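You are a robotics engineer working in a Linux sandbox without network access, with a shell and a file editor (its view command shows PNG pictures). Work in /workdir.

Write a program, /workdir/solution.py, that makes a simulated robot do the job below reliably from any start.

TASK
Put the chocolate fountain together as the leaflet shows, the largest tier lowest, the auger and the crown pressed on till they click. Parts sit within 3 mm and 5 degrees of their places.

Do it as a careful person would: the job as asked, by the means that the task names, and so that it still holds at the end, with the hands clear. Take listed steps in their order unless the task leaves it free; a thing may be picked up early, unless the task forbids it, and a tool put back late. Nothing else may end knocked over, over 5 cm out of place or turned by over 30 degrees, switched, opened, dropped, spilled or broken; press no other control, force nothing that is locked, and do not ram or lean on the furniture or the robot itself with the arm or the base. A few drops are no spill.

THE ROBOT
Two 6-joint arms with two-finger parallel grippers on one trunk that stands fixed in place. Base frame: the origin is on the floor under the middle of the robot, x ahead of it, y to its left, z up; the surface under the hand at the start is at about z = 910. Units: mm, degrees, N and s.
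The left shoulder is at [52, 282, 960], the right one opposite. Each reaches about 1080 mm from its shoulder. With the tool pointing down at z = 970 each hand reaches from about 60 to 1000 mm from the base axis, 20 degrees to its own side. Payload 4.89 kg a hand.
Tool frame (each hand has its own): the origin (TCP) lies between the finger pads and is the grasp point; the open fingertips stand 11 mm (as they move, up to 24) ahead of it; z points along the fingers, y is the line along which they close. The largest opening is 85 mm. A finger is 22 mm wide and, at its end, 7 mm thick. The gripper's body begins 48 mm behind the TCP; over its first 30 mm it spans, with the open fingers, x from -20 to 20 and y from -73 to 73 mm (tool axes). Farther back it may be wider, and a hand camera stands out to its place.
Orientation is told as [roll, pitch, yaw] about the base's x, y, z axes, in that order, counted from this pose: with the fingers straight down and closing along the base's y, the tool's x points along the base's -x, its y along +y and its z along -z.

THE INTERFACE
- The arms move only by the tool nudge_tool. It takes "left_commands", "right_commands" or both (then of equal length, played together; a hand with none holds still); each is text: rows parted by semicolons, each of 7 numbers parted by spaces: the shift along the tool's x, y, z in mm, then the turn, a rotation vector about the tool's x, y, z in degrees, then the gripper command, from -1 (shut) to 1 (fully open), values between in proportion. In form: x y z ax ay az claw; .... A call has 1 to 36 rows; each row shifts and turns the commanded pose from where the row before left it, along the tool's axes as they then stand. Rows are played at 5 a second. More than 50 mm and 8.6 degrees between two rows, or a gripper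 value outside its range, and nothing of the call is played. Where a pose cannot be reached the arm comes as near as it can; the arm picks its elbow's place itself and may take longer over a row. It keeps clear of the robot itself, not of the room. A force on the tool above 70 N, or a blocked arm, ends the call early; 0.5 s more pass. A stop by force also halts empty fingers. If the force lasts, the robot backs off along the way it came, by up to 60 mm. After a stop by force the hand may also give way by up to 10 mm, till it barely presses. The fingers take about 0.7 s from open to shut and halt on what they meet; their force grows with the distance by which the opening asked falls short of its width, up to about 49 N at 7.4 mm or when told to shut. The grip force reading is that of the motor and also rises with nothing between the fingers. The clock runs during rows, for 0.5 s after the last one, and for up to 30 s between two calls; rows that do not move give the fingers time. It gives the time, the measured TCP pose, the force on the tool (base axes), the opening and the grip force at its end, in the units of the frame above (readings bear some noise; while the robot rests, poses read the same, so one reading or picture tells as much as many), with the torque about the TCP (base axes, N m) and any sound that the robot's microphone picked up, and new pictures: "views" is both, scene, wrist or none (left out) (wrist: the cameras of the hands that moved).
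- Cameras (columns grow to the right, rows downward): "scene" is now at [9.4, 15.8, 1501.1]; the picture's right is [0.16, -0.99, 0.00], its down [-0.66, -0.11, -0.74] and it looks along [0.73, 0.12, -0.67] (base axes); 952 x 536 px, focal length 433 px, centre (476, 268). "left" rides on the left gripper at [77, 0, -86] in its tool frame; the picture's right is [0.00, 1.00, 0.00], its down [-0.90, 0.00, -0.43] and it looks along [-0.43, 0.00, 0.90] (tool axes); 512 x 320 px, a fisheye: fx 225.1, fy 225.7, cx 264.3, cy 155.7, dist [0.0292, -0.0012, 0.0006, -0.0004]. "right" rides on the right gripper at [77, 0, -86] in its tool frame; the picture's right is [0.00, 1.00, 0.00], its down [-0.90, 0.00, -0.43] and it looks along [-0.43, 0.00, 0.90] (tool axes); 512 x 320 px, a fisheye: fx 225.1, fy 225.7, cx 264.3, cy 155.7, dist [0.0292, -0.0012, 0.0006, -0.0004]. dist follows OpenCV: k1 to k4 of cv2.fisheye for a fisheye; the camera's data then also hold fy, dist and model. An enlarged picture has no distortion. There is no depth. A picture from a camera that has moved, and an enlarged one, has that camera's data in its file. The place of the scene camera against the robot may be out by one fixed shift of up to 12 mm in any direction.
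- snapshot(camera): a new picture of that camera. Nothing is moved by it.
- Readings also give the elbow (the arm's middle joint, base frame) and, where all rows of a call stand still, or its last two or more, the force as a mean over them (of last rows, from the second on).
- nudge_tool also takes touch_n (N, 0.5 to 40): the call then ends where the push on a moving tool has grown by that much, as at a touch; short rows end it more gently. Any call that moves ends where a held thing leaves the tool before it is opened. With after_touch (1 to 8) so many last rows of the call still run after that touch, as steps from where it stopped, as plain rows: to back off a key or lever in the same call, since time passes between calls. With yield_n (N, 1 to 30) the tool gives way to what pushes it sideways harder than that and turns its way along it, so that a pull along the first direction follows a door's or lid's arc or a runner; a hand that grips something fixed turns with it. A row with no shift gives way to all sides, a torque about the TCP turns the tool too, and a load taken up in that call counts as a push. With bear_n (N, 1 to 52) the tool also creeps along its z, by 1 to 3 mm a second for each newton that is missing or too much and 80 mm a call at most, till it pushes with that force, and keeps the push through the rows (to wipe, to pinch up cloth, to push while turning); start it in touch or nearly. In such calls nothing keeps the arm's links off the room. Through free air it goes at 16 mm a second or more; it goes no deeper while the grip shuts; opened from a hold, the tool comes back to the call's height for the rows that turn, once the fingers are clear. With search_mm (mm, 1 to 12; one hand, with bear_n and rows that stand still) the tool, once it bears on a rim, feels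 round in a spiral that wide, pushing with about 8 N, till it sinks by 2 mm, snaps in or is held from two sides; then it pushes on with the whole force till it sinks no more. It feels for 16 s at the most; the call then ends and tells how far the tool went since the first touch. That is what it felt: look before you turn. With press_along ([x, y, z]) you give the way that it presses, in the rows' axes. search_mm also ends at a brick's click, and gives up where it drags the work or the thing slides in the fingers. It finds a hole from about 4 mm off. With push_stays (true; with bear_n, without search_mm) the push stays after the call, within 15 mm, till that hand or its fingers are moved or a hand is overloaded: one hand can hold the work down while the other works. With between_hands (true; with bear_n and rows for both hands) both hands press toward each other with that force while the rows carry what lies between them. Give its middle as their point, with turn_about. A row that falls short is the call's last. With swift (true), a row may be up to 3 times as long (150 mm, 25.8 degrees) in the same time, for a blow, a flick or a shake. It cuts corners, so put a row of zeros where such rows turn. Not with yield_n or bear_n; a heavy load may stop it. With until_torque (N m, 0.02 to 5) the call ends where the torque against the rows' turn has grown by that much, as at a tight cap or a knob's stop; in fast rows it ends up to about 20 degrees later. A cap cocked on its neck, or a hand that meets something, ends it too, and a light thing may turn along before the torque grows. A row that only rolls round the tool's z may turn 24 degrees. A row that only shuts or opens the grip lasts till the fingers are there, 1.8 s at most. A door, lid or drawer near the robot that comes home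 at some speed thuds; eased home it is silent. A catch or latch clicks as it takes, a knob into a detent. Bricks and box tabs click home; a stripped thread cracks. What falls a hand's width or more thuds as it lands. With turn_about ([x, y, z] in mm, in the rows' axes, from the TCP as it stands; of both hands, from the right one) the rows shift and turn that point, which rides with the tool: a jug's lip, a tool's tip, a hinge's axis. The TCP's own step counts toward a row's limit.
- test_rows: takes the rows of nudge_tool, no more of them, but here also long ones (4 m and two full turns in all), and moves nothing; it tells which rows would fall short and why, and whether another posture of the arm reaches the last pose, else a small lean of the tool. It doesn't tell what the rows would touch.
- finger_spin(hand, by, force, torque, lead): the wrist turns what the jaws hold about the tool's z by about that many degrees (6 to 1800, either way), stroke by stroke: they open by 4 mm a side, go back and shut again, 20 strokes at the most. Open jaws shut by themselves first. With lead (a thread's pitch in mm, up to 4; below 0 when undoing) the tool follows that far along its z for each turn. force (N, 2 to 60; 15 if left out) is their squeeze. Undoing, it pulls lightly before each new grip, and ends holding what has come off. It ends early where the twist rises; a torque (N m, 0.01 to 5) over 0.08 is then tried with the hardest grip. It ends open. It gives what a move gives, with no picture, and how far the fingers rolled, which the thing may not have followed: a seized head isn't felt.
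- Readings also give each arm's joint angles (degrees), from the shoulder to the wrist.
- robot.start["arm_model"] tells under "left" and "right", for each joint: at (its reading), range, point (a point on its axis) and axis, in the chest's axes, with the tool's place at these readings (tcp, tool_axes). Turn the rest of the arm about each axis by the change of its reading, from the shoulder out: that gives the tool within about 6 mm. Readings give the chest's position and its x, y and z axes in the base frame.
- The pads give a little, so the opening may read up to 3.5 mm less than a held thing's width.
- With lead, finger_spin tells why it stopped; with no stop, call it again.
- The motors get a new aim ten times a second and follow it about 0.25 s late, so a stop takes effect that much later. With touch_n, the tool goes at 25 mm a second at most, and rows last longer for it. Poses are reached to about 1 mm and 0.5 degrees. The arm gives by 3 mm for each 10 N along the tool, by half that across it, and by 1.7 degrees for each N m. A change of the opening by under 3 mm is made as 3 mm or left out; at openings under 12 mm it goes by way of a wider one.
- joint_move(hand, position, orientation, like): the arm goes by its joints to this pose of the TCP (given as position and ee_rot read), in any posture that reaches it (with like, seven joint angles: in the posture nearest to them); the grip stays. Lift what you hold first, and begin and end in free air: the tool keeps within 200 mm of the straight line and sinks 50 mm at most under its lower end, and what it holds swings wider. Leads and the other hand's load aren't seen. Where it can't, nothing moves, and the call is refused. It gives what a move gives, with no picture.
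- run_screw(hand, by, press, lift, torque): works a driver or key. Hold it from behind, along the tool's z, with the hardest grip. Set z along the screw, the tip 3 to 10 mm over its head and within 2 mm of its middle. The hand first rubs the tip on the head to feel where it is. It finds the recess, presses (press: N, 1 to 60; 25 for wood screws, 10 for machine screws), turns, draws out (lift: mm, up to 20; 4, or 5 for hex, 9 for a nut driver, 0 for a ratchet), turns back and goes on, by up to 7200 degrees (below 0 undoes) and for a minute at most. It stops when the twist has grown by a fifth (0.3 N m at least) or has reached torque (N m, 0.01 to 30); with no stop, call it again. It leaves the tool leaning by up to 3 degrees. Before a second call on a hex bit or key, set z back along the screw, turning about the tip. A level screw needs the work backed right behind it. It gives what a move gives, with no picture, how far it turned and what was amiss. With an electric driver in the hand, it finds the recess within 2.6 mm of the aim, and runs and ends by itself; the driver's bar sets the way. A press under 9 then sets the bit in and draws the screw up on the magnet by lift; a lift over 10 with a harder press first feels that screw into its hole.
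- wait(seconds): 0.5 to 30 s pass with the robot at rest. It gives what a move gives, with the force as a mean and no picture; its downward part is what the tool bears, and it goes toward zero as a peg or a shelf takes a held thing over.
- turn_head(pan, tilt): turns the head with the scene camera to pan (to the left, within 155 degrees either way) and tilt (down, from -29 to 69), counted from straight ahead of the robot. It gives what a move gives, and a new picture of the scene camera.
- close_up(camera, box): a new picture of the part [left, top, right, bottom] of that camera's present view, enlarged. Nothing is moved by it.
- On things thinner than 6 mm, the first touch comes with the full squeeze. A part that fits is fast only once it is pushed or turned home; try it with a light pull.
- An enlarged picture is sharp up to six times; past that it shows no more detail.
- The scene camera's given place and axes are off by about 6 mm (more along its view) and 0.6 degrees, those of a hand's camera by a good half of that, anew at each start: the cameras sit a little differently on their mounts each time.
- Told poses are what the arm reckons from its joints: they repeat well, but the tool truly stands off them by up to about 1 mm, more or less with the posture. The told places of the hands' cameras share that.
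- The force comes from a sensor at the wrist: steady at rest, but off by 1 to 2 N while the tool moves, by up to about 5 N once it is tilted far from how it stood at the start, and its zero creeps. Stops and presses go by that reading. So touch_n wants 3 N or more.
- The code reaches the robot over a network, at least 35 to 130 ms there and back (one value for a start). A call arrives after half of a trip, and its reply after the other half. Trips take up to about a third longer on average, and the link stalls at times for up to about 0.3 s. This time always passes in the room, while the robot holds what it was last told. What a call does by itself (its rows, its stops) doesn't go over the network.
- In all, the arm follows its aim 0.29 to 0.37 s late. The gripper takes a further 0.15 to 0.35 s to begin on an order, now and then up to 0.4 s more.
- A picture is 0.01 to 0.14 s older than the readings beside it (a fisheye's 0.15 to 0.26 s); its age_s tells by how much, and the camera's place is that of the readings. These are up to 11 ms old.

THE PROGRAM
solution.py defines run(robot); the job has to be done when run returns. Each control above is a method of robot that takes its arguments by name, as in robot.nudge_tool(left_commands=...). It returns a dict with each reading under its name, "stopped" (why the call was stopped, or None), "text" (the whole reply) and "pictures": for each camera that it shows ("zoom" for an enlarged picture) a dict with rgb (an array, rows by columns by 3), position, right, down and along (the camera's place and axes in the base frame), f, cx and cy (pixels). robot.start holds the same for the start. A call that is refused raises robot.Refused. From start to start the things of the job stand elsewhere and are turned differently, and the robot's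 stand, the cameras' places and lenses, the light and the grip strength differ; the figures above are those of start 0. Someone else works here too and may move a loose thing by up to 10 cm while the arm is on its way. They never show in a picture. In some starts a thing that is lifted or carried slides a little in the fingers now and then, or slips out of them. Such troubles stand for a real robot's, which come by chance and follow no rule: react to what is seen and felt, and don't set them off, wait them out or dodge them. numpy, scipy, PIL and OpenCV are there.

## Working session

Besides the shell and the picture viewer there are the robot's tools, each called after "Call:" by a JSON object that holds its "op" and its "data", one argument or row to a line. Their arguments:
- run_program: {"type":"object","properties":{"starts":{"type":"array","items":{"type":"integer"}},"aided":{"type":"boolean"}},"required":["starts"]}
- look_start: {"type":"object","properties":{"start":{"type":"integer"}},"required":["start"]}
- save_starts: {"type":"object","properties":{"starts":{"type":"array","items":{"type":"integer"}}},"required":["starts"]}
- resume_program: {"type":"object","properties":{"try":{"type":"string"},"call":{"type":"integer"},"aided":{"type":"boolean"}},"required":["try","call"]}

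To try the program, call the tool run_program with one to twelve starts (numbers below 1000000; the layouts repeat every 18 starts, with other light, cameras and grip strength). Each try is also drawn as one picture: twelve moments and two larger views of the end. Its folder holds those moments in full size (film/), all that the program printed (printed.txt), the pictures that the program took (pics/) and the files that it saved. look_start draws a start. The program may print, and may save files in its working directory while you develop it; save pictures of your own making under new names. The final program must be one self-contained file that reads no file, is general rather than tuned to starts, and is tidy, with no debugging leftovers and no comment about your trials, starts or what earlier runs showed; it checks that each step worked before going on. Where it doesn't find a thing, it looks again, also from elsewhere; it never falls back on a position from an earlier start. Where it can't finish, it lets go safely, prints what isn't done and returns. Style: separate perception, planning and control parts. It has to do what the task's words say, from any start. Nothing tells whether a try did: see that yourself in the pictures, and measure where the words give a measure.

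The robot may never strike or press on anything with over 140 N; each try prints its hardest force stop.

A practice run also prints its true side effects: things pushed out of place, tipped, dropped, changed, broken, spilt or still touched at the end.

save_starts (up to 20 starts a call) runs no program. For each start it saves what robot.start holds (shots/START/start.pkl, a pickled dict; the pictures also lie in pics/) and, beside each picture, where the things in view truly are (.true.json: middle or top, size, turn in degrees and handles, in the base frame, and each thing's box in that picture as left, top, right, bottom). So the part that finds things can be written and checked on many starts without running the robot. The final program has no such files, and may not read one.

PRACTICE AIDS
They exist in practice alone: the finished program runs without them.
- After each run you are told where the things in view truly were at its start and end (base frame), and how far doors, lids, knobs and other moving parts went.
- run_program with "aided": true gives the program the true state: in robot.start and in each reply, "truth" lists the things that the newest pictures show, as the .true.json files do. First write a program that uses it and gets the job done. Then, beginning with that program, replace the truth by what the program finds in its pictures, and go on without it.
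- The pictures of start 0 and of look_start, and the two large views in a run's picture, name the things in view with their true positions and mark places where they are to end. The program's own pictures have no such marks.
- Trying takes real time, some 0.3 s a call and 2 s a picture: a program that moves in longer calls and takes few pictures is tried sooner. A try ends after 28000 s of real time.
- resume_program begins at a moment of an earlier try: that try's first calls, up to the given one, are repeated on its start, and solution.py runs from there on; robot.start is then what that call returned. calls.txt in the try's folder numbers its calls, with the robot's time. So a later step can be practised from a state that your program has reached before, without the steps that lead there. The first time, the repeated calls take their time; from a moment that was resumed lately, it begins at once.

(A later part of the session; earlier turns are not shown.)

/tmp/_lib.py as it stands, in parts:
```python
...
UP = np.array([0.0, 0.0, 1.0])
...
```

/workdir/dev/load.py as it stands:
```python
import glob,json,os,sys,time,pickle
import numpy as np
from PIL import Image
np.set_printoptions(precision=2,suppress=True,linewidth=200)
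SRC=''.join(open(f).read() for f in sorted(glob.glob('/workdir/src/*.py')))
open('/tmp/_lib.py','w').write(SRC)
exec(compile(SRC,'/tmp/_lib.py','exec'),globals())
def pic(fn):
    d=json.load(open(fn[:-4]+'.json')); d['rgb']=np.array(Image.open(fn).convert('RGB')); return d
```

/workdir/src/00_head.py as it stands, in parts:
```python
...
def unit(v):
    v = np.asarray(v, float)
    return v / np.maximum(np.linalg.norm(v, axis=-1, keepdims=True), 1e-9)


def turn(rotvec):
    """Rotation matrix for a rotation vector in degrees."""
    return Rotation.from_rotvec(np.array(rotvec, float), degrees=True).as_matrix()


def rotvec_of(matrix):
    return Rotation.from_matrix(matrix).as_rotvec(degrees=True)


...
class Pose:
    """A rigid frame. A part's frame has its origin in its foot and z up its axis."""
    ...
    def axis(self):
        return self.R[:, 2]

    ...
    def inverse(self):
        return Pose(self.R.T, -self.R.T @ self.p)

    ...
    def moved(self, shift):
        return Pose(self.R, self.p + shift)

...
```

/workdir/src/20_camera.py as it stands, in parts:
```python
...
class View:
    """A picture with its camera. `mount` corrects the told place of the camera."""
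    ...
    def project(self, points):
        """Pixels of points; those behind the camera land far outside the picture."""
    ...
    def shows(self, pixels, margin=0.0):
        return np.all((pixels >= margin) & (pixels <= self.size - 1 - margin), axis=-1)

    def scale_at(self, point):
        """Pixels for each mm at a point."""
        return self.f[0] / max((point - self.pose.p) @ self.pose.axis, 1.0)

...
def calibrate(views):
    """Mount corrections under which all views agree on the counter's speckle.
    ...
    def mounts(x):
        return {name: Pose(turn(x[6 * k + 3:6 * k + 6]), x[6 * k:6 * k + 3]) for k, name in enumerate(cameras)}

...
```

```bash
cd /workdir; cat > src/50_control.py <<'EOF'


# =============================================================================
# Control
# =============================================================================

class Link:
    """Passes calls to the robot and keeps the newest readings."""

    def __init__(self, robot):
        self.robot = robot
        self.reading = robot.start

    def call(self, name, **arguments):
        reply = getattr(self.robot, name)(**arguments)
        if 'left_position' in reply and 'right_position' in reply:
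            self.reading = reply
        return reply


class Arm:
    """One arm with its gripper. Moves are reckoned from the measured pose."""

    def __init__(self, link, side):
        self.link, self.side = link, side
        self.claw = 1.0

    def read(self, name):
        return self.link.reading[f'{self.side}_{name}']

    @property
    def pose(self):
        turned = Rotation.from_euler('xyz', self.read('ee_rot'), degrees=True).as_matrix()
        return Pose(turned @ FINGERS_DOWN, np.array(self.read('position'), float))

    @property
    def width(self):
        return float(self.read('width'))

    def play(self, steps, **options):
        """Play steps (shift and turn in the tool's axes); returns the last reply."""
        for first in range(0, len(steps), 36):
            rows = ';'.join(' '.join(f'{v:.3f}' for v in (*step, self.claw)) for step in steps[first:first + 36])
            reply = self.link.call('nudge_tool', views='none', **{f'{self.side}_commands': rows}, **options)
            if reply['stopped']:
                break
        return reply

    def follow(self, poses, rest=2, **options):
        steps, here = [], self.pose
        for pose in poses:
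            step = here.inverse() @ pose
            steps.append([*step.p, *rotvec_of(step.R)])
            here = pose
        return self.play(steps + [[0.0] * 6] * rest, **options)

    def move(self, target, step=40.0, rest=2, **options):
        return self.follow(between(self.pose, target, step), rest, **options)

    def shift(self, offset, step=20.0, rest=2, **options):
        return self.move(self.pose.moved(offset), step, rest, **options)

    def set_opening(self, width):
        self.claw = float(np.clip(2 * width / MAX_OPENING - 1, -1, 1))
        return self.play([[0.0] * 6] * 3)


class Eyes:
    """Takes enlarged pictures and gives them their calibrated cameras."""

    def __init__(self, link, arms):
        self.link, self.arms = link, arms
        self.whole = {name: View(name, picture) for name, picture in link.reading['pictures'].items()}
        self.on_tool = {side: arm.pose.inverse() @ self.whole[side].told for side, arm in arms.items()}
        self.mounts = dict.fromkeys(self.whole, IDENTITY)

    def turn_head(self, pan, tilt):
        self.whole['scene'] = View('scene', self.link.call('turn_head', pan=pan, tilt=tilt)['pictures']['scene'])

    def pixels_now(self, camera, points):
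        view = self.whole[camera]
        told = view.told if camera == 'scene' else self.arms[camera].pose @ self.on_tool[camera]
        view.pose = told @ self.mounts[camera]
        return view.project(points)

    def picture(self, camera, low, high):
        box = [int(round(v)) for v in (*low, *high)]
        return self.link.call('close_up', camera=camera, box=box)['pictures']['zoom']

    def close_up(self, camera, points, margin=15.0):
        """A view that holds the points with a margin in mm, or None if they are out of sight."""
        size = self.whole[camera].size
        around = np.reshape(points, (-1, 1, 3)) + margin * np.vstack([np.eye(3), -np.eye(3)])
        pixels = np.clip(self.pixels_now(camera, around.reshape(-1, 3)), 0, size)
        low, high = pixels.min(0), pixels.max(0)
        if min(high - low) < 8:
            return None
        half = np.maximum((high - low) / 2, size[1] / 12)
        middle = np.clip((low + high) / 2, half, size - half)
        return View(camera, self.picture(camera, middle - half, middle + half), self.mounts[camera])

    def panorama(self, points, zoom=3.5):
        """One large view of the scene camera that holds the points, joined from enlarged tiles."""
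        size = self.whole['scene'].size
        pixels = np.clip(self.pixels_now('scene', points), 0, size)
        low, high, tile = pixels.min(0), pixels.max(0), np.round(size / zoom)
        counts = np.ceil((high - low) / (tile - 3)).astype(int)
        starts = [np.linspace(low[k], max(high[k] - tile[k], low[k]), counts[k]).round() for k in (0, 1)]
        corners = [np.minimum(corner, size - tile) for corner in itertools.product(*starts)]
        tiles = [self.picture('scene', corner, corner + tile) for corner in corners]
        return View('scene', join_tiles(tiles), self.mounts['scene'])
EOF
cat >> src/20_camera.py <<'EOF'


def join_tiles(tiles):
    """One picture from enlarged pictures that share their camera's place and axes."""
    f = tiles[0]['f']
    lows = np.array([[-t['cx'], -t['cy']] for t in tiles]) * [[f / t['f']] for t in tiles]
    origin = lows.min(0)
    size = tuple(int(v) for v in lows.max(0) - origin + tiles[0]['rgb'].shape[1::-1])
    whole = np.zeros((size[1], size[0], 3), np.uint8)
    for tile, low in zip(tiles, lows):
        placing = np.column_stack([np.eye(2) * f / tile['f'], low - origin])
        cv2.warpAffine(np.asarray(tile['rgb']), placing, size, whole, cv2.INTER_CUBIC, cv2.BORDER_TRANSPARENT)
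    return dict(tiles[0], rgb=whole, cx=-origin[0], cy=-origin[1])
EOF
cat > src/40_plan.py <<'EOF'


# =============================================================================
# Planning
# =============================================================================

FINGERS_DOWN = np.diag([-1.0, 1.0, -1.0])
MAX_OPENING = 85.0
CAMERA_ON_TOOL = np.array([77.0, 0.0, -86.0])
SIDE_SIGN = {'left': 1.0, 'right': -1.0}


def hand_axes(yaw=0.0, lean=0.0):
    """Tool axes with the fingers leaning from straight down toward the heading `yaw`."""
    return turn([0, 0, yaw]) @ turn([0, -lean, 0]) @ FINGERS_DOWN


def viewing_pose(target, distance, yaw=0.0, slant=15.0):
    """Tool pose whose camera sees the target, clear of the fingers, `slant` off the vertical."""
    axes = hand_axes(yaw, slant - 15.0)
    sight = hand_axes(yaw, slant)[:, 2]
    return Pose(axes, np.asarray(target, float) - distance * sight - axes @ CAMERA_ON_TOOL)


def between(start, end, step):
    """Poses along the straight way, at most `step` mm apart, easing in and out if it is long."""
    rotation = rotvec_of(start.R.T @ end.R)
    rows = max(np.linalg.norm(end.p - start.p) / step, np.linalg.norm(rotation) / min(8.0, step / 4 + 1))
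    speeds = np.ones(max(int(np.ceil(rows)), 1))
    if step > 8 and rows > 1:
        speeds = np.concatenate([[0.35, 0.7], speeds[2:], [0.7, 0.35]])
    return [Pose(start.R @ turn(rotation * s), start.p + (end.p - start.p) * s)
            for s in np.cumsum(speeds) / speeds.sum()]


def parked_pose(side):
    return Pose(hand_axes(), np.array([430.0, 470.0 * SIDE_SIGN[side], 1290.0]))


def calibration_poses(side):
    target = np.array([660.0, 230.0 * SIDE_SIGN[side], COUNTER_Z])
    looks = (0, 40), (-65, 12), (0, 5), (65, 12), (-25 * SIDE_SIGN[side], 35)
    return target, [viewing_pose(target, 420.0, yaw, slant) for yaw, slant in looks]
EOF
cat > dev/build.sh <<'EOF'
#!/bin/bash
# usage: build.sh [dev tail files...]
cd /workdir; cat src/*.py "$@" > solution.py; python3 -m py_compile solution.py
EOF
chmod +x dev/build.sh
cat > dev/tail_data.py <<'EOF'

import pickle
NAMES={'fountain motor base':'base','fountain bowl':'bowl','fountain tower':'tower','large tier':'large tier','medium tier':'medium tier','small tier':'small tier','auger guide':'guide','auger':'auger','fountain crown':'crown'}
def dump(v): return dict(camera=v.camera,rgb=v.rgb,R=v.told.R,p=v.told.p,f=v.f,c=v.centre)
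def run(robot):
    np.set_printoptions(precision=2,suppress=True,linewidth=200)
    link=Link(robot); arms={s:Arm(link,s) for s in SIDE_SIGN}; eyes=Eyes(link,arms)
    T={NAMES[t['name']]:t for t in robot.start['truth'] if t['name'] in NAMES}
    out={'truth':T}
    eyes.turn_head(0,42)
    views=[]
    for s in arms: arms[s].move(parked_pose(s),rest=0)
    for s,arm in arms.items():
        target,poses=calibration_poses(s)
        for p in poses:
            arm.move(p,rest=3)
            views.append(eyes.close_up(s,target,200))
        arm.move(parked_pose(s))
    pano=eyes.panorama(np.array(list(itertools.product((380,920),(-520,520),(910,1100)))))
    views.append(pano)
    out['cal']=[dump(v) for v in views]
    eyes.mounts,n=calibrate(views)
    print(n,{k:(m.p,rotvec_of(m.R)) for k,m in eyes.mounts.items()})
    out['mounts']={k:(m.R,m.p) for k,m in eyes.mounts.items()}
    out['looks']={}
    for s,arm in arms.items():
        for n,t in T.items():
            c=np.array(t['centre'])
            if (c[1]>0)!=(s=='left'): continue
            rad=max(t['size'])/2+8
            vs=[]
            for yaw,slant in LOOKS:
                p=viewing_pose(c,310 if n in('tower','auger') else 230 if slant>30 else 290,yaw+(0 if s=='left' else 20),slant)
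                if slant>30:
                    arm.move(Pose(arm.pose.R,np.array([*arm.pose.p[:2],max(arm.pose.p[2],1150)])),rest=0)
                    arm.move(Pose(p.R,np.array([*p.p[:2],max(p.p[2],1150)])),rest=0)
                elif arm.pose.p[2]<1120: arm.move(Pose(arm.pose.R,np.array([*arm.pose.p[:2],1150])),rest=0)
                if slant<=30 and p.p[2]<1130: p=p.moved([0,0,1130-p.p[2]])
                arm.move(p,rest=3)
                vs.append(dump(eyes.close_up(s,c,rad)))
            vs.append(dump(eyes.close_up('scene',c,rad)) if 0 else None)
            out['looks'][n]=vs[:-1]
        arm.move(Pose(arm.pose.R,np.array([*arm.pose.p[:2],1250])),rest=0)
        arm.move(parked_pose(s))
    for n,t in T.items(): out['looks'][n].append(dump(eyes.close_up('scene',np.array(t['centre']),max(t['size'])/2+8)))
    pickle.dump(out,open('data.pkl','wb'))
LOOKS=[(0,5),(-50,25),(0,68),(-30,50),(25,55)]
EOF
dev/build.sh dev/tail_data.py
```

```text
(no output)
```

Call:
{"op": "run_program", "data": {
  "starts": [4],
  "aided": true
}}

```text
start 4: the program ran to its end; ended at 306 s after 193 calls; force stops 0; side effects: none; picture: runs/009_start4/film.png
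truly, at the start (base frame, mm): fountain motor base middle [587.0, -269.0, 960.0], turned -90.0 degrees; fountain bowl middle [577.0, -54.0, 941.0], turned -91.0 degrees; fountain tower middle [651.0, 110.0, 1009.0], turned -91.0 degrees; large tier middle [503.0, 115.0, 934.0], turned -78.0 degrees; medium tier middle [537.0, 261.0, 934.0], turned -91.0 degrees; small tier middle [537.0, 430.0, 934.0], turned -42.0 degrees; auger guide middle [664.0, 263.0, 928.0], turned 94.0 degrees; auger middle [653.0, 200.0, 1006.0], turned -91.0 degrees; fountain crown middle [666.0, 380.0, 938.0], turned -72.0 degrees; fountain parts board middle [582.0, 141.0, 922.0], turned -91.0 degrees; cream jug middle [810.0, 242.0, 960.0], turned 150.0 degrees
truly, at the end (base frame, mm): fountain motor base middle [587.0, -269.0, 960.0], turned -90.0 degrees; fountain bowl middle [577.0, -54.0, 941.0], turned -91.0 degrees; fountain tower middle [651.0, 110.0, 1009.0], turned -91.0 degrees; large tier middle [503.0, 115.0, 934.0], turned -78.0 degrees; medium tier middle [537.0, 261.0, 934.0], turned -91.0 degrees; small tier middle [537.0, 430.0, 934.0], turned -42.0 degrees; auger guide middle [664.0, 263.0, 928.0], turned 94.0 degrees; auger middle [653.0, 200.0, 1006.0], turned -91.0 degrees; fountain crown middle [666.0, 380.0, 938.0], turned -72.0 degrees; leaflet middle [564.0, -603.0, 1043.0], turned -90.0 degrees
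truly, parts that move: baking top drawer slides from 0 (shut) to 355 (open) mm: 0 at the start, 0 to 0 on the way, 0 at the end; mill crank turns from 0 (shut) to 360 (open) degrees: 0 at the start, 0 to 0 on the way, 0 at the end; kitchen scale tare button slides from 0 (shut) to 2 (open) mm: -0 at the start, -0 to -0 on the way, -0 at the end; mixing left drawer slides from 0 (shut) to 355 (open) mm: 0 at the start, 0 to 0 on the way, 0 at the end; grounds drawer slides from 0 (shut) to 80 (open) mm: 0 at the start, 0 to 0 on the way, 0 at the end
{'left': 811, 'right': 1259, 'scene': 766} {'left': (array([ 1.54,  1.55, -2.21]), array([-0.32,  0.25,  0.11])), 'right': (array([ 0.2 , -3.82, -3.82]), array([-0.04, -0.14,  0.04])), 'scene': (array([ 1.99,  4.51, -4.13]), array([0.13, 0.59, 0.4 ]))}
```

```bash
cd /workdir; ls runs/009_start4 . ; cat >> dev/load.py <<'EOF'
def undump(d,mounts=None):
    v=View(d['camera'],dict(rgb=d['rgb'],right=d['R'][:,0],down=d['R'][:,1],along=d['R'][:,2],position=d['p'],f=d['f'][0],cx=d['c'][0]+.5,cy=d['c'][1]+.5))
    if mounts: v.pose=v.told@Pose(*mounts[d['camera']])
    return v
EOF
cat > dev/t3.py <<'EOF'
exec(open('/workdir/dev/load.py').read())
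from scipy.optimize import minimize
from scipy.ndimage import map_coordinates, maximum_filter
D=pickle.load(open('runs/009_start4/data.pkl','rb'))
def grads(v):
    g=cv2.GaussianBlur(np.sqrt(v.rgb.astype(np.float32).mean(2)+8),(0,0),0.8)
    return cv2.Sobel(g,cv2.CV_32F,1,0)/8,cv2.Sobel(g,cv2.CV_32F,0,1)/8
def rhmap(v,G,foot,rs,hs,n=72):
    a=np.linspace(0,2*np.pi,n,endpoint=False)
    e=np.stack([np.cos(a),np.sin(a),0*a],1);t=np.stack([-np.sin(a),np.cos(a),0*a],1)
    P=foot+rs[:,None,None,None]*e+hs[None,:,None,None]*UP
    u=v.project(P);d=unit(v.project(P+0.1*t)-u)
    gx=map_coordinates(G[0],[u[...,1],u[...,0]],order=1);gy=map_coordinates(G[1],[u[...,1],u[...,0]],order=1)
    s=np.maximum(np.abs(gx*d[...,1]-gy*d[...,0])-2*np.abs(gx*d[...,0]+gy*d[...,1]),0)
    return (s/(s+0.25)).mean(-1)
ims=[]
for n,t in D['truth'].items():
    vs=[undump(d,D['mounts']) for d in D['looks'][n]];Gs=[grads(v) for v in vs]
    foot=np.array([*t['centre'][:2],t['foot_top_z'][0]],float)
    R=min(t['size'][:2])/2;H=t['size'][2]
    if n=='base': foot[0]+=4
    # refine centre using the top ring in the near-vertical views
    def cost(x):
        m=sum(rhmap(v,G,foot+[*x,0],np.arange(3,R+.6,.3),np.arange(H*(0.65 if n=='base' else 1)-1.5,H*(0.8 if n=='base' else 1)+1.6,.5),36) for v,G in zip(vs[:2],Gs[:2]))
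        return -(m**4).sum()
    g=np.arange(-1.5,1.6,.5);b=min(itertools.product(g,g),key=cost)
    x=minimize(cost,b,method='Nelder-Mead',options=dict(xatol=.03,fatol=1e9,initial_simplex=np.array(b)+[[0,0],[.3,0],[0,.3]])).x
    foot[:2]+=x
    rs=np.arange(1,R+3,.2);hs=np.arange(-3,H+3,.2)
    m=sum(rhmap(v,G,foot,rs,hs,48) for v,G in zip(vs,Gs))/len(vs)
    ms=cv2.GaussianBlur(m,(0,0),0.7);pk=(ms==maximum_filter(ms,7))&(ms-cv2.GaussianBlur(m,(0,0),8)>0.06)
    I=np.argwhere(pk);I=I[np.argsort(-(ms-cv2.GaussianBlur(m,(0,0),8))[pk])][:16]
    print(n,x,' '.join('(%.1f,%.1f:%.2f)'%(rs[i],hs[j],ms[i,j]) for i,j in I))
    np.save(f'/tmp/foot_{n}.npy',foot)
EOF
python3 dev/t3.py
```

```text
.:
__pycache__
dev
mont.py
pics
runs
shots
solution.py
src
start0

runs/009_start4:
calls.txt
data.pkl
film
film.png
pics
printed.txt
solution.py
base [-0.75 -0.65] (2.6,100.6:0.57) (53.0,77.4:0.64) (45.8,74.6:0.59) (56.0,70.6:0.58) (48.8,77.4:0.50) (45.6,70.8:0.58) (64.2,66.0:0.32) (72.0,9.2:0.30) (5.2,70.8:0.22) (4.0,93.4:0.22) (65.0,61.8:0.25) (64.8,62.6:0.25) (4.0,70.4:0.19) (65.6,59.6:0.24) (52.4,80.0:0.34) (56.6,65.2:0.31)
bowl [-1.11 -0.26] (4.6,18.2:0.85) (10.6,18.2:0.54) (12.2,16.6:0.53) (80.2,44.2:0.52) (77.6,44.2:0.52) (40.0,4.2:0.50) (77.6,33.2:0.46) (80.0,31.8:0.42) (41.8,8.8:0.28) (4.6,23.8:0.20) (4.2,11.8:0.24) (4.2,9.6:0.22) (12.0,3.2:0.20) (76.4,37.8:0.23) (44.2,0.4:0.25) (43.2,2.0:0.26)
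tower [-0.26  0.51] (12.4,180.2:0.77) (14.4,180.4:0.63) (19.8,107.4:0.39) (17.6,141.6:0.38) (21.8,71.0:0.39) (21.6,72.6:0.35)
large tier [-0.08  1.2 ] (20.0,30.0:0.76) (23.0,29.8:0.48) (20.0,16.2:0.36) (57.8,7.2:0.32) (23.6,17.6:0.27) (60.0,-0.6:0.30) (23.4,27.0:0.26) (23.6,24.0:0.23) (19.6,20.2:0.19) (22.6,14.0:0.22)
medium tier [-0.47  0.24] (17.8,29.8:0.80) (20.8,30.0:0.48) (17.8,16.2:0.37) (21.4,17.8:0.28) (21.0,27.6:0.29) (47.6,-1.6:0.28) (46.8,7.2:0.23) (20.6,32.4:0.26) (47.0,5.8:0.24) (20.4,14.2:0.22) (17.4,20.6:0.18) (17.4,22.2:0.17)
small tier [-0.19  0.24] (15.6,29.8:0.58) (18.6,30.0:0.38) (15.4,16.8:0.30) (19.2,18.0:0.28) (18.8,27.8:0.26) (19.2,22.4:0.21) (19.0,23.6:0.20) (38.0,-0.6:0.22)
guide [-0.28  1.15] (4.4,17.8:0.78) (15.0,16.6:0.59) (15.0,6.8:0.37) (12.2,1.2:0.24) (4.0,8.4:0.19) (4.0,12.2:0.20) (4.0,11.0:0.19) (4.0,15.0:0.23) (15.2,10.6:0.20) (4.4,2.0:0.15)
auger [-2.9   0.81] (10.0,172.8:0.24) (13.8,9.8:0.28) (9.4,10.8:0.30) (9.8,176.4:0.20) (7.6,14.0:0.32) (9.6,73.2:0.19) (9.4,52.6:0.19) (2.0,174.6:0.19) (10.0,94.0:0.18) (10.4,168.8:0.16) (9.4,30.4:0.21) (9.4,14.8:0.31)
crown [-0.56  1.08] (10.4,26.4:0.58) (27.0,37.0:0.53) (24.6,38.2:0.50) (15.6,26.4:0.38) (17.2,25.2:0.24) (2.6,19.4:0.17) (10.2,30.4:0.22) (24.8,35.0:0.21) (10.6,20.2:0.16) (15.8,23.8:0.20) (6.2,16.8:0.14) (7.0,29.2:0.16)
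```

```bash
cd /workdir; cat > dev/t4.py <<'EOF'
exec(open('/workdir/dev/load.py').read())
D=pickle.load(open('runs/009_start4/data.pkl','rb'))
def side(n,k,R,H,S,foot=None,h0=-5):
    v=undump(D['looks'][n][k],D['mounts']);foot=np.load(f'/tmp/foot_{n}.npy') if foot is None else foot
    d=foot-v.pose.p;e=unit(np.cross(d,UP))
    r,h=np.meshgrid(np.arange(-R,R,1/S),np.arange(H,h0,-1/S))
    u=v.project(foot+r[...,None]*e+h[...,None]*UP).astype(np.float32)
    im=cv2.remap(v.rgb,u[...,0],u[...,1],cv2.INTER_CUBIC)
    im=(255*(im/255.)**0.7).astype(np.uint8)
    for hh in range(0,int(H),10):
        y=int((H-hh)*S);cv2.line(im,(0,y),(12,y),(255,255,0),1);cv2.putText(im,str(hh),(13,y+4),0,.35,(255,255,0))
    for rr in range(-int(R)//5*5,int(R),5):
        x=int((rr+R)*S);cv2.line(im,(x,0),(x,12 if rr%10==0 else 6),(255,0,0),1)
    return im
f=np.array([652.7,200.6,919])
A=[side('auger',2,20,185,5,f),side('auger',4,20,185,5,f),side('tower',2,30,185,5)]
B=[side('crown',2,35,45,7),side('small tier',2,42,40,5.83),side('base',2,80,105,3.06)]
B=[b[:,:488] for b in B]
B=np.vstack(B);B=np.vstack([B,np.zeros((max(0,950-len(B)),488,3),np.uint8)])[:950]
Image.fromarray(np.hstack([a[:950] for a in A]+[B])).save('pics/a.png')
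EOF
python3 dev/t4.py
```

```text
(no output)
```

View /workdir/pics/a.png

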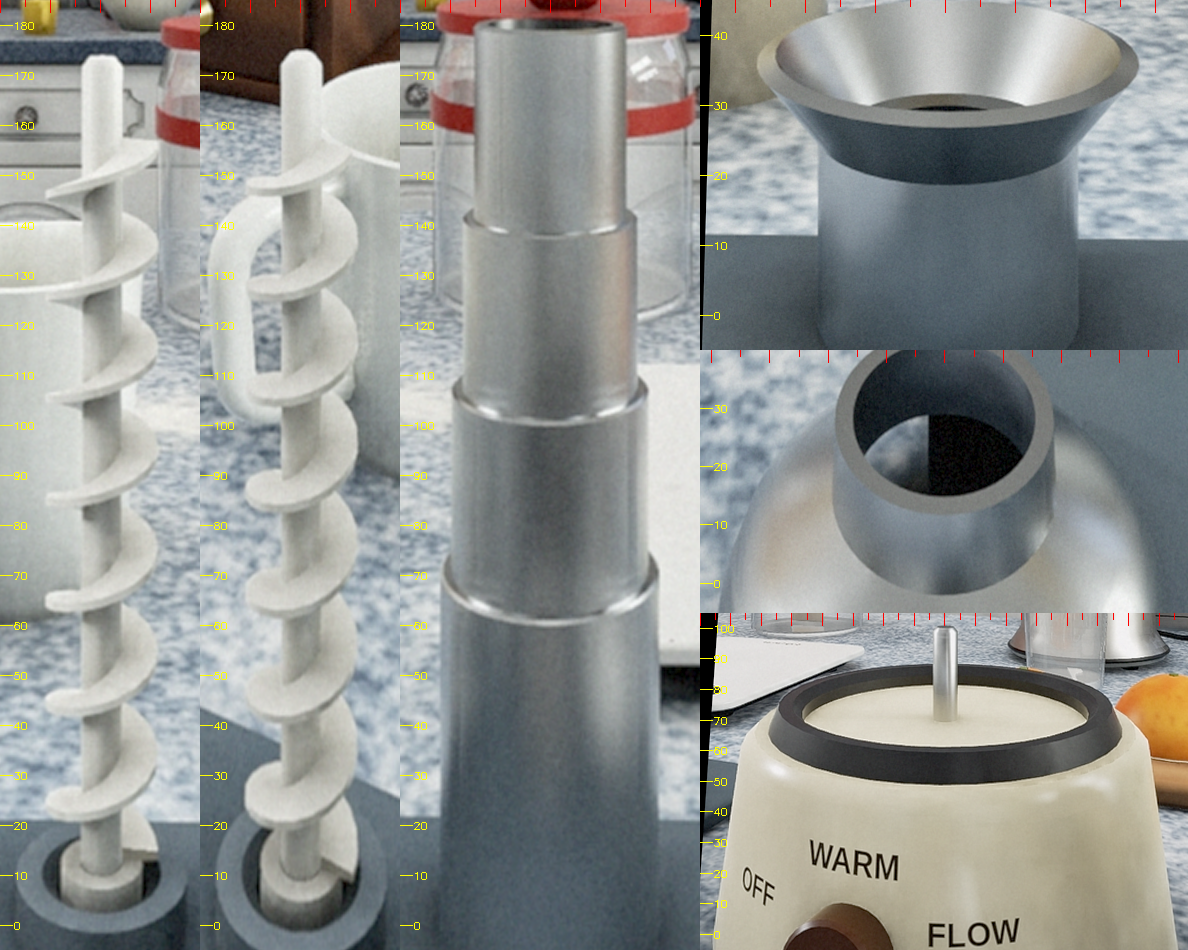

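```bash
cd /workdir; cat > src/10_shapes.py <<'EOF'


# =============================================================================
# The parts, as solids turned about their axes
# =============================================================================

class Shape:
    """A closed profile of (radius, height, shows as an edge), run anticlockwise."""

    spins = False

    def __init__(self, name, profile):
        self.name = name
        profile = np.array(profile, float)
        self.corners, self.crisp = profile[:, :2], profile[:, 2] > 0
        self.sides = np.roll(self.corners, -1, 0) - self.corners
        self.normals = unit(self.sides[:, ::-1] * [1, -1])
        self.radius, self.height = self.corners.max(0)

    def middle(self, pose):
        return pose.at(self.height / 2)

    def hull(self, pose):
        """Points round the part's foot and top."""
        angles = np.radians(np.arange(0, 360, 30))
        return pose([[self.radius * np.cos(a), self.radius * np.sin(a), h] for a in angles for h in (0, self.height)])

    def depth_below_middle(self, axis):
        """How far the part reaches down from its middle with its axis so."""
        across = np.hypot(axis[0], axis[1])
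        return float(np.max(self.corners[:, 0] * across - (self.corners[:, 1] - self.height / 2) * axis[2]))

    def distance(self, points):
        """Distance of points in the part's frame from its surface, below zero inside."""
        flat = np.column_stack([np.hypot(points[:, 0], points[:, 1]), points[:, 2]])[:, None] - self.corners
        share = np.clip((flat * self.sides).sum(-1) / (self.sides ** 2).sum(-1), 0, 1)
        nearest = np.linalg.norm(flat - share[..., None] * self.sides, axis=-1).min(1)
        rise = np.where(self.sides[:, 1] == 0, 1e-9, self.sides[:, 1])
        level = flat[..., 1] / rise
        crossings = ((level >= 0) & (level < 1) & (level * self.sides[:, 0] > flat[..., 0])).sum(1)
        return np.where(crossings % 2, -nearest, nearest)

    def hides(self, points, eye):
        """Which points the part hides from the eye, all in the part's frame."""
        ray = unit(eye - points)[:, None]
        start = points[:, None]
        (r0, h0), (dr, dh) = self.corners.T, self.sides.T
        dh = np.where(dh == 0, 1e-3, dh)
        cone, slope = dr * (start[..., 2] - h0) + dh * r0, dr * ray[..., 2]
        a = dh ** 2 * (ray[..., :2] ** 2).sum(-1) - slope ** 2
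        b = dh ** 2 * (ray[..., :2] * start[..., :2]).sum(-1) - cone * slope
        c = dh ** 2 * (start[..., :2] ** 2).sum(-1) - cone ** 2
        square = b ** 2 - a * c
        hidden = np.zeros(square.shape, bool)
        for sign in (-1, 1):
            t = (-b + sign * np.sqrt(np.abs(square))) / np.where(a == 0, 1e-12, a)
            share = (start[..., 2] + t * ray[..., 2] - h0) / dh
            hidden |= (square > 0) & (t > 0.3) & (share >= 0) & (share <= 1)
        return hidden.any(1)

    def edges(self, eye, spacing):
        """Points on the creases and outlines that face the eye, their tangents and outward normals."""
        found = []
        for k, (r, h) in enumerate(self.corners):
            count = int(np.clip(2 * np.pi * r / spacing, 12, 160 / spacing))
            out, along = circle((np.arange(count) + 0.37 * k) * 2 * np.pi / count)
            points = r * out + h * UP
            normals = [n[0] * out + n[1] * UP for n in self.normals[[k - 1, k]]]
            before, after = (((eye - points) * n).sum(1) > 0 for n in normals)
            keep = (r > 0) & ((before | after) if self.crisp[k] else (before != after))
            found.append((points[keep], along[keep], unit(sum(normals))[keep]))
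        for (r, h), (dr, dh), (nr, nh) in zip(self.corners, self.sides, self.normals):
            count = int(np.hypot(dr, dh) / spacing)
            reach = nr * np.hypot(eye[0], eye[1])
            level = nr * r - nh * (eye[2] - h)
            if count and r + dr + r > 0 and abs(level) < abs(reach):
                for sign in (-1, 1):
                    out, _ = circle(np.full(count, np.arctan2(eye[1], eye[0]) + sign * np.arccos(level / reach)))
                    share = (np.arange(count)[:, None] + 0.5) / count
                    found.append(((r + share * dr) * out + (h + share * dh) * UP,
                                  unit(dr * out + dh * UP), nr * out + nh * UP))
        return [np.vstack(column) for column in zip(*found)]

    def outline(self, pose, eye, spacing=1.5):
        """The edge points that the eye sees of the part at a pose, and their tangents."""
        eye = pose.inverse()(eye)
        points, tangents, normals = self.edges(eye, spacing)
        seen = ~self.hides(points + 0.15 * normals, eye)
        return pose(points[seen]), tangents[seen] @ pose.R.T


class Auger(Shape):
    """A shaft with a screw flight, so that its turn about its own axis shows too."""

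    spins = True
    flight_radius, pitch, flight_from, flight_to, flight_thickness = 11.0, 20.0, 16.0, 156.0, 1.6

    def __init__(self, name, profile):
        super().__init__(name, profile)
        self.radius = self.flight_radius

    def edges(self, eye, spacing):
        heights = np.arange(self.flight_from, self.flight_to, spacing * 0.4)
        out, along = circle(2 * np.pi * (heights - self.flight_from) / self.pitch)
        tangents = unit(along * self.flight_radius + UP * self.pitch / (2 * np.pi))
        middle = self.flight_radius * out + heights[:, None] * UP
        sight = unit(eye - middle)
        outward = np.sign((sight * out).sum(1, keepdims=True))
        rise = -outward * np.sign((sight * np.cross(out, tangents)).sum(1, keepdims=True))
        flight = middle + rise * UP * self.flight_thickness / 2, tangents, unit(out + rise * UP)
        return [np.vstack(pair) for pair in zip(super().edges(eye, spacing), flight)]

    def hides(self, points, eye):
        path = points[:, None] + np.linspace(1.5, 40, 28)[:, None] * unit(eye - points)[:, None]
        turns = (path[..., 2] - self.flight_from) / self.pitch
        inside = (np.hypot(path[..., 0], path[..., 1]) < self.flight_radius) & (turns > 0)
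        inside &= path[..., 2] < self.flight_to
        layer = np.floor(turns - np.unwrap(np.arctan2(path[..., 1], path[..., 0]), axis=1) / (2 * np.pi))
        crosses = (np.diff(layer, axis=1) != 0) & inside[:, 1:] & inside[:, :-1]
        return crosses.any(1) | super().hides(points, eye)


def circle(angles):
    """Outward and along-the-circle directions at these angles."""
    cos, sin, zero = np.cos(angles), np.sin(angles), np.zeros(len(angles))
    return np.column_stack([cos, sin, zero]), np.column_stack([-sin, cos, zero])


def tier_shape(name, bore, radius):
    collar = bore + 3.6
    return Shape(name, [(radius, 0, 1), (radius - 2, 7, 0), ((radius + collar) / 2, 14.5, 0), (collar, 18, 1),
                        (collar, 29.4, 0), (collar - 0.6, 30, 1), (bore, 30, 1), (bore, 16.3, 1), (bore + 2, 15, 0),
                        ((radius + collar) / 2 - 1, 12.5, 0), (radius - 4, 6, 0), (radius - 2, 0, 1)])


BASE = Shape('base', [(0, 0, 0), (69, 0, 0), (72, 4, 0), (72, 9, 0), (64.3, 66, 0), (60, 70, 0), (56, 70, 1),
                      (55.5, 74.5, 0), (53, 77, 1), (48.8, 77, 1), (45.7, 74.2, 1), (45.7, 70, 1), (4, 70, 0),
                      (4, 98.6, 0), (2.6, 100, 1), (0, 100, 0)])
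BOWL = Shape('bowl', [(4.6, 0, 1), (44, 0, 1), (45, 4, 0), (80, 32, 1), (80, 44, 1), (77.5, 44, 1), (77.5, 33, 1),
                      (40, 4, 1), (12.1, 4, 0), (12.1, 16.5, 1), (10.6, 18, 1), (4.6, 18, 1)])
AUGER = Auger('auger', [(4.2, 0, 1), (8, 0, 1), (8, 14, 1), (4, 14, 0), (4, 172.6, 0), (2.6, 174, 1), (0, 174, 0),
                        (0, 12, 0), (4.2, 12, 0)])
TOWER = Shape('tower', [(12.5, 0, 1), (22, 0, 1), (22, 71.4, 1), (19.6, 72, 0), (19.6, 106.6, 1), (17.4, 107, 0),
                        (17.4, 141.6, 1), (15.2, 142, 0), (15.2, 179.2, 0), (14.4, 180, 1), (12.5, 180, 1)])
LARGE_TIER = tier_shape('large tier', 20.0, 60.0)
MEDIUM_TIER = tier_shape('medium tier', 17.8, 49.0)
SMALL_TIER = tier_shape('small tier', 15.6, 38.0)
GUIDE = Shape('guide', [(4.4, 0, 1), (11, 0, 1), (12.1, 1.2, 1), (12.1, 7, 0), (15, 7, 1), (15, 16.8, 1),
                        (14, 18, 0), (4.4, 18, 1)])
CROWN = Shape('crown', [(15.6, 0, 1), (18.6, 0, 1), (18.6, 26, 1), (27, 37, 1), (24.6, 38, 1), (15.6, 26.3, 1),
                        (10.4, 26.3, 1), (10.4, 23, 0), (15.6, 23, 0)])
EOF
cat > src/30_fit.py <<'EOF'


# =============================================================================
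# Perception: fitting a part's outline to the edges in pictures
# =============================================================================

@dataclass(frozen=True)
class Doubt:
    """How far off a guessed pose may be."""
    sideways: float
    height: float
    tilt: float

    def spread(self, shape):
        return np.array([self.sideways, self.sideways, self.height, self.tilt, self.tilt, 12.0 if shape.spins else 1e-3])


@dataclass(frozen=True)
class Fit:
    """A fitted pose. `match` is the share of the outline that lies on clear edges."""
    pose: Pose
    match: float
    by_view: tuple = ()


def shades(view):
    """The picture, smoothed and with its dark tones spread."""
    if 'shades' not in view.cache:
        view.cache['shades'] = cv2.GaussianBlur(np.sqrt(view.rgb.astype(np.float32) + 8), (0, 0), 0.6)
    return view.cache['shades']


def edges_across(view, pixels, tangents, reach, scale):
    """For each pixel, the offsets (in pixels) and clearness (0 to 1) of the best edges across its tangent."""
    window = int(max(6, 2.0 * scale))
    offsets = np.arange(-int(reach) - window, int(reach) + window + 1, dtype=np.float32)
    normals = tangents[:, ::-1] * [-1, 1]
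    lines = (pixels[:, None] + offsets[:, None] * normals[:, None]).astype(np.float32)
    colour = 0
    for along in np.linspace(-1, 1, 5) * max(2.5, 0.8 * scale):
        at = lines + (along * tangents[:, None]).astype(np.float32)
        colour = colour + cv2.remap(shades(view), at, None, cv2.INTER_LINEAR, borderMode=cv2.BORDER_REPLICATE) / 5
    slope = np.linalg.norm(colour[:, 2:] - colour[:, :-2], axis=-1)
    usual = cv2.blur(slope, (2 * window + 1, 1)) + 0.12
    left, mid, right = (slope[:, window - 1 + k:slope.shape[1] - window + k + 1][:, :-1] for k in (-1, 0, 1))
    usual = usual[:, window - 1:window - 1 + mid.shape[1]]
    clear = np.where((mid > left) & (mid >= right), np.clip((mid / usual - 1.1) / 1.4, 0, 1), 0)
    place = offsets[window:window + mid.shape[1]] + (right - left) / (2 * np.maximum(2 * mid - left - right, 1e-6))
    best = np.argsort(-clear - 1e-3 * mid * (clear > 0), axis=1)[:, :4]
    return np.take_along_axis(place, best, 1), np.take_along_axis(clear, best, 1)


def measure(shape, pose, view, reach, covers):
    """How the outline's points move with the pose, and where edges lie across them (in mm)."""
    eye, middle = view.pose.p, shape.middle(pose)
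    points, tangents = shape.outline(pose, eye, max(1.2, shape.radius / 25, shape.height / 70))
    keep = view.shows(view.project(points), 3)
    for cover, place in covers:
        keep &= ~cover.hides(place.inverse()(points), place.inverse()(eye))
    if keep.sum() < 12:
        return None
    points, tangents = points[keep], tangents[keep]
    pixels = view.project(points)
    ahead = unit(view.project(points + 0.05 * tangents) - pixels)
    across = unit(np.cross(points - eye, tangents))
    gain = ((view.project(points + 0.05 * across) - pixels) * ahead[:, ::-1] * [-1, 1]).sum(1) / 0.05
    scale = view.scale_at(middle)
    offsets, clear = edges_across(view, pixels, ahead, max(reach * scale, 4), scale)
    motion = np.hstack([across, np.radians(np.cross(points - middle, across) @ pose.R)])
    blur = np.full(len(points), max(0.22, 0.7 / scale, shape.radius / 250))
    return motion, offsets / gain[:, None], clear, blur


def agreement(shifts, offsets, clear, blur):
    """How well each shifted outline point meets each of its edges."""
    return clear * np.exp(-0.5 * ((shifts[..., None] - offsets) / blur[:, None]) ** 2)


def best_change(motion, offsets, clear, blur, spread, home, tries):
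    """The small change of pose that brings most of the outline onto edges, held loosely to `home`."""
    changes = np.random.default_rng(0).normal(size=(tries, 6)) * spread * 0.8
    changes[0] = 0
    widths = (1.0, 0.7, 0.5, 0.35, 0, 0, 0) if tries > 1 else (0.35, 0, 0, 0)
    stiffness = 6.0 / spread ** 2

    def merit(width):
        on_edges = agreement(changes @ motion.T, offsets, clear, np.maximum(blur, width)).max(-1).sum(1)
        return on_edges - 0.5 * (stiffness * (changes - home) ** 2).sum(1) * 0.3

    changes = changes[np.argsort(-merit(1.0))[:16]]
    for width in widths:
        soft = np.maximum(blur, width)
        weight = agreement(changes @ motion.T, offsets, clear, soft)
        nearest = weight.argmax(-1)[..., None]
        target = np.take_along_axis(np.broadcast_to(offsets, weight.shape), nearest, -1)[..., 0]
        weight = np.take_along_axis(weight, nearest, -1)[..., 0] / soft ** 2
        normal = np.einsum('ni,sn,nj->sij', motion, weight, motion, optimize=True) + np.diag(stiffness)
        changes = np.linalg.solve(normal, ((weight * target) @ motion + stiffness * home)[..., None])[..., 0]
    return changes[merit(0).argmax()]


def fit_part(shape, guess, views, doubt, covers=()):
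    """Fit a part's pose near a guess. `covers` are (solid, pose) that may hide some of it."""
    spread = doubt.spread(shape)
    reach = float(np.clip(2 * max(doubt.sideways, doubt.height / 2, np.radians(doubt.tilt) * shape.height / 2), 2, 10))
    pose, total = guess, np.zeros(6)
    for narrowing, tries in ((1.0, 300), (0.4, 60), (0.2, 1), (0.2, 0)):
        measured = [measure(shape, pose, view, max(reach * narrowing, 2.0), covers) for view in views]
        if not any(measured):
            return Fit(guess, 0.0)
        if not tries:
            break
        columns = [np.concatenate(column) for column in zip(*filter(None, measured))]
        change = best_change(*columns, spread, -total, tries)
        total += change
        middle = shape.middle(pose)
        pose = pose.turned(turn(pose.R @ change[3:]), middle).moved(change[:3])
    shares = [m and agreement(np.zeros(len(m[0])), *m[1:]).max(-1) for m in measured]
    match = np.concatenate([s for s in shares if s is not None]).mean()
    return Fit(pose, float(match), tuple(0.0 if s is None else float(s.mean()) for s in shares))
EOF
cat >> dev/load.py <<'EOF'
SHAPES={s.name:s for s in (BASE,BOWL,AUGER,TOWER,LARGE_TIER,MEDIUM_TIER,SMALL_TIER,GUIDE,CROWN)}
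def overlay(v,items,S=1,crop=True,size=None):
    im=cv2.resize((255*(v.rgb/255.)**0.8).astype(np.uint8),None,fx=S,fy=S,interpolation=cv2.INTER_CUBIC);allp=[]
    for shape,pose in items:
        P,T=shape.outline(pose,v.pose.p,2.0);u=(v.project(P)+.5)*S-.5;allp.append(u)
        for x,y in u: cv2.circle(im,(int(x*16),int(y*16)),10,(255,0,0),-1,cv2.LINE_AA,4)
    if crop:
        u=np.vstack(allp);c=(u.min(0)+u.max(0))/2;h=(u.max(0)-u.min(0)).max()/2*1.15
        size=size or 400
        M=np.array([[size/2/h,0,size/2-c[0]*size/2/h],[0,size/2/h,size/2-c[1]*size/2/h]])
        im=cv2.warpAffine(im,M,(size,size),flags=cv2.INTER_AREA)
    return im
def grid(ims,cols,out='/workdir/pics/a.png'):
    H=max(i.shape[0] for i in ims);W=max(i.shape[1] for i in ims);M=np.zeros((H*((len(ims)+cols-1)//cols),W*cols,3),np.uint8)
    for k,i in enumerate(ims): M[k//cols*H:k//cols*H+i.shape[0],k%cols*W:k%cols*W+i.shape[1]]=i
    Image.fromarray(M).save(out)
EOF
cat > dev/t5.py <<'EOF'
exec(open('/workdir/dev/load.py').read())
D=pickle.load(open('runs/009_start4/data.pkl','rb'))
ims=[];rng=np.random.default_rng(1)
for n,t in D['truth'].items():
    sh=SHAPES[n];vs=[undump(d,D['mounts']) for d in D['looks'][n]]
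    foot=np.array([*t['centre'][:2],t['foot_top_z'][0]],float)
    if n=='base': foot[0]+=4
    t0=time.time()
    fits=[fit_part(sh,Pose(turn([0,0,s]),foot+rng.uniform(-2,2,3)),vs,Doubt(3,3,2)) for s in (range(0,360,30) if sh.spins else [0])]
    f=max(fits,key=lambda f:f.match)
    print(n,f.pose.p-foot,'tilt %.2f'%f.pose.tilt,'%.2f'%f.match,np.array(f.by_view),'t %.2f'%(time.time()-t0), rotvec_of(f.pose.R)[2])
    for v in vs:
        g=fit_part(sh,f.pose.moved(rng.uniform(-3,3,3)),[v],Doubt(3,3,2))
        print('     ',v.camera,g.pose.p-f.pose.p,'tilt %.2f'%g.pose.tilt,'%.2f'%g.match)
    ims.append(overlay(vs[3],[(sh,f.pose)],1.5))
grid(ims,5)
EOF
python3 dev/t5.py
```

```text
base [-0.81 -0.6   0.42] tilt 0.05 0.65 [0.64 0.58 0.61 0.73 0.75 0.6 ] t 0.31 -7.967561114877573e-06
      right [-0.01 -0.25 -0.18] tilt 0.10 0.67
      right [ 0.38 -0.02 -0.24] tilt 0.20 0.68
      right [0.45 0.23 0.03] tilt 0.10 0.66
      right [ 0.27 -0.16 -0.18] tilt 0.04 0.75
      right [ 0.12  0.13 -0.05] tilt 0.12 0.76
      scene [-0.18  0.04 -0.01] tilt 0.06 0.63
bowl [-1.17 -0.16  0.21] tilt 0.12 0.67 [0.78 0.77 0.64 0.68 0.77 0.44] t 0.18 4.750055041757032e-06
      right [ 0.07 -0.14  0.64] tilt 0.07 0.91
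      right [-0.45  0.06  0.71] tilt 0.02 0.86
      right [-0.36 -0.11  0.04] tilt 0.04 0.68
      right [-0.35  0.19  0.43] tilt 0.04 0.75
      right [-0.41 -0.4   0.22] tilt 0.03 0.82
      scene [-1.19  0.66  1.14] tilt 0.05 0.66
tower [-0.14  0.37  0.08] tilt 0.05 0.43 [0.61 0.5  0.35 0.45 0.41 0.23] t 0.21 -5.853490571956799e-07
      left [ 0.08 -0.19  1.14] tilt 0.12 0.63
      left [-0.2   0.27  0.06] tilt 0.00 0.54
      left [2.2  0.29 0.1 ] tilt 0.30 0.45
      left [-0.29  0.59 -0.36] tilt 0.47 0.49
      left [ 0.01 -0.03 -0.44] tilt 0.56 0.42
      scene [-0.46 -0.93  0.25] tilt 0.20 0.47
large tier [-0.08  1.21 -0.25] tilt 0.11 0.58 [0.54 0.75 0.34 0.6  0.67 0.58] t 0.18 -3.4212593832535118e-06
      left [-0.04 -0.03 -0.45] tilt 0.50 0.59
      left [-0.04  0.05 -0.05] tilt 0.13 0.76
      left [-0.23 -0.27  0.56] tilt 0.35 0.56
      left [ 0.23 -0.07  0.01] tilt 0.21 0.66
      left [-0.2  -0.02  0.08] tilt 0.23 0.69
      scene [-0.4  -0.21  0.28] tilt 0.08 0.62
medium tier [-0.36  0.33 -0.11] tilt 0.23 0.56 [0.5  0.6  0.63 0.62 0.6  0.45] t 0.20 0.00011229434463937814
      left [ 0.73  0.37 -2.73] tilt 1.71 0.51
      left [-0.28 -0.1  -0.28] tilt 0.16 0.69
      left [-0.31 -0.    0.03] tilt 0.25 0.67
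      left [ 0.23 -0.25 -0.19] tilt 0.16 0.64
      left [-0.03 -0.01  0.01] tilt 0.13 0.61
      scene [ 0.49  0.32 -0.37] tilt 0.15 0.53
small tier [-0.24  0.34 -0.04] tilt 0.04 0.45 [0.5  0.47 0.25 0.56 0.64 0.25] t 0.24 -9.717649853057663e-06
      left [-0.05 -0.15 -0.33] tilt 0.14 0.59
      left [ 0.09  0.2  -0.12] tilt 0.33 0.59
      left [-0.44  0.11 -0.26] tilt 0.02 0.64
      left [-0.17  0.09  0.45] tilt 0.09 0.69
      left [ 0.01  0.12 -0.08] tilt 0.27 0.69
      scene [ 0.58  0.91 -0.07] tilt 0.36 0.56
guide [-0.27  1.09 -0.2 ] tilt 0.30 0.81 [0.85 0.88 0.85 0.89 0.78 0.66] t 0.15 0.00044366052173149494
      left [ 0.41 -0.07 -1.12] tilt 0.86 0.94
      left [ 0.19 -0.12 -0.84] tilt 0.41 0.95
      left [ 1.5   0.   -0.53] tilt 0.06 0.91
      left [ 0.71 -0.51 -0.77] tilt 0.35 0.95
      left [ 0.83  0.43 -0.88] tilt 0.28 0.94
      scene [ 1.49  0.55 -0.99] tilt 0.54 0.83
auger [-0.56  0.41 -0.  ] tilt 0.23 0.34 [0.36 0.38 0.36 0.34 0.33 0.32] t 1.81 -86.92559415185444
      left [ 0.11 -0.18  1.65] tilt 0.18 0.41
      left [-0.49  0.98  2.97] tilt 0.08 0.49
      left [-2.77  0.13  0.38] tilt 0.26 0.49
      left [-2.03  1.32  2.1 ] tilt 0.05 0.42
      left [-1.94 -0.94  1.27] tilt 0.05 0.43
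      scene [-4.17 -1.83  3.1 ] tilt 0.56 0.49
crown [-0.38  0.98 -0.03] tilt 0.04 0.65 [0.8  0.7  0.62 0.68 0.75 0.38] t 0.36 -5.905126063767366e-07
      left [-0.01  0.03  0.07] tilt 0.23 0.86
      left [ 0.22 -0.47 -0.12] tilt 0.67 0.74
      left [ 0.26 -0.24 -0.13] tilt 0.03 0.74
      left [-0.06  0.29  0.14] tilt 0.06 0.78
      left [ 0.19  0.09 -0.29] tilt 0.06 0.80
      scene [ 0.56  0.37 -0.03] tilt 0.36 0.60
```

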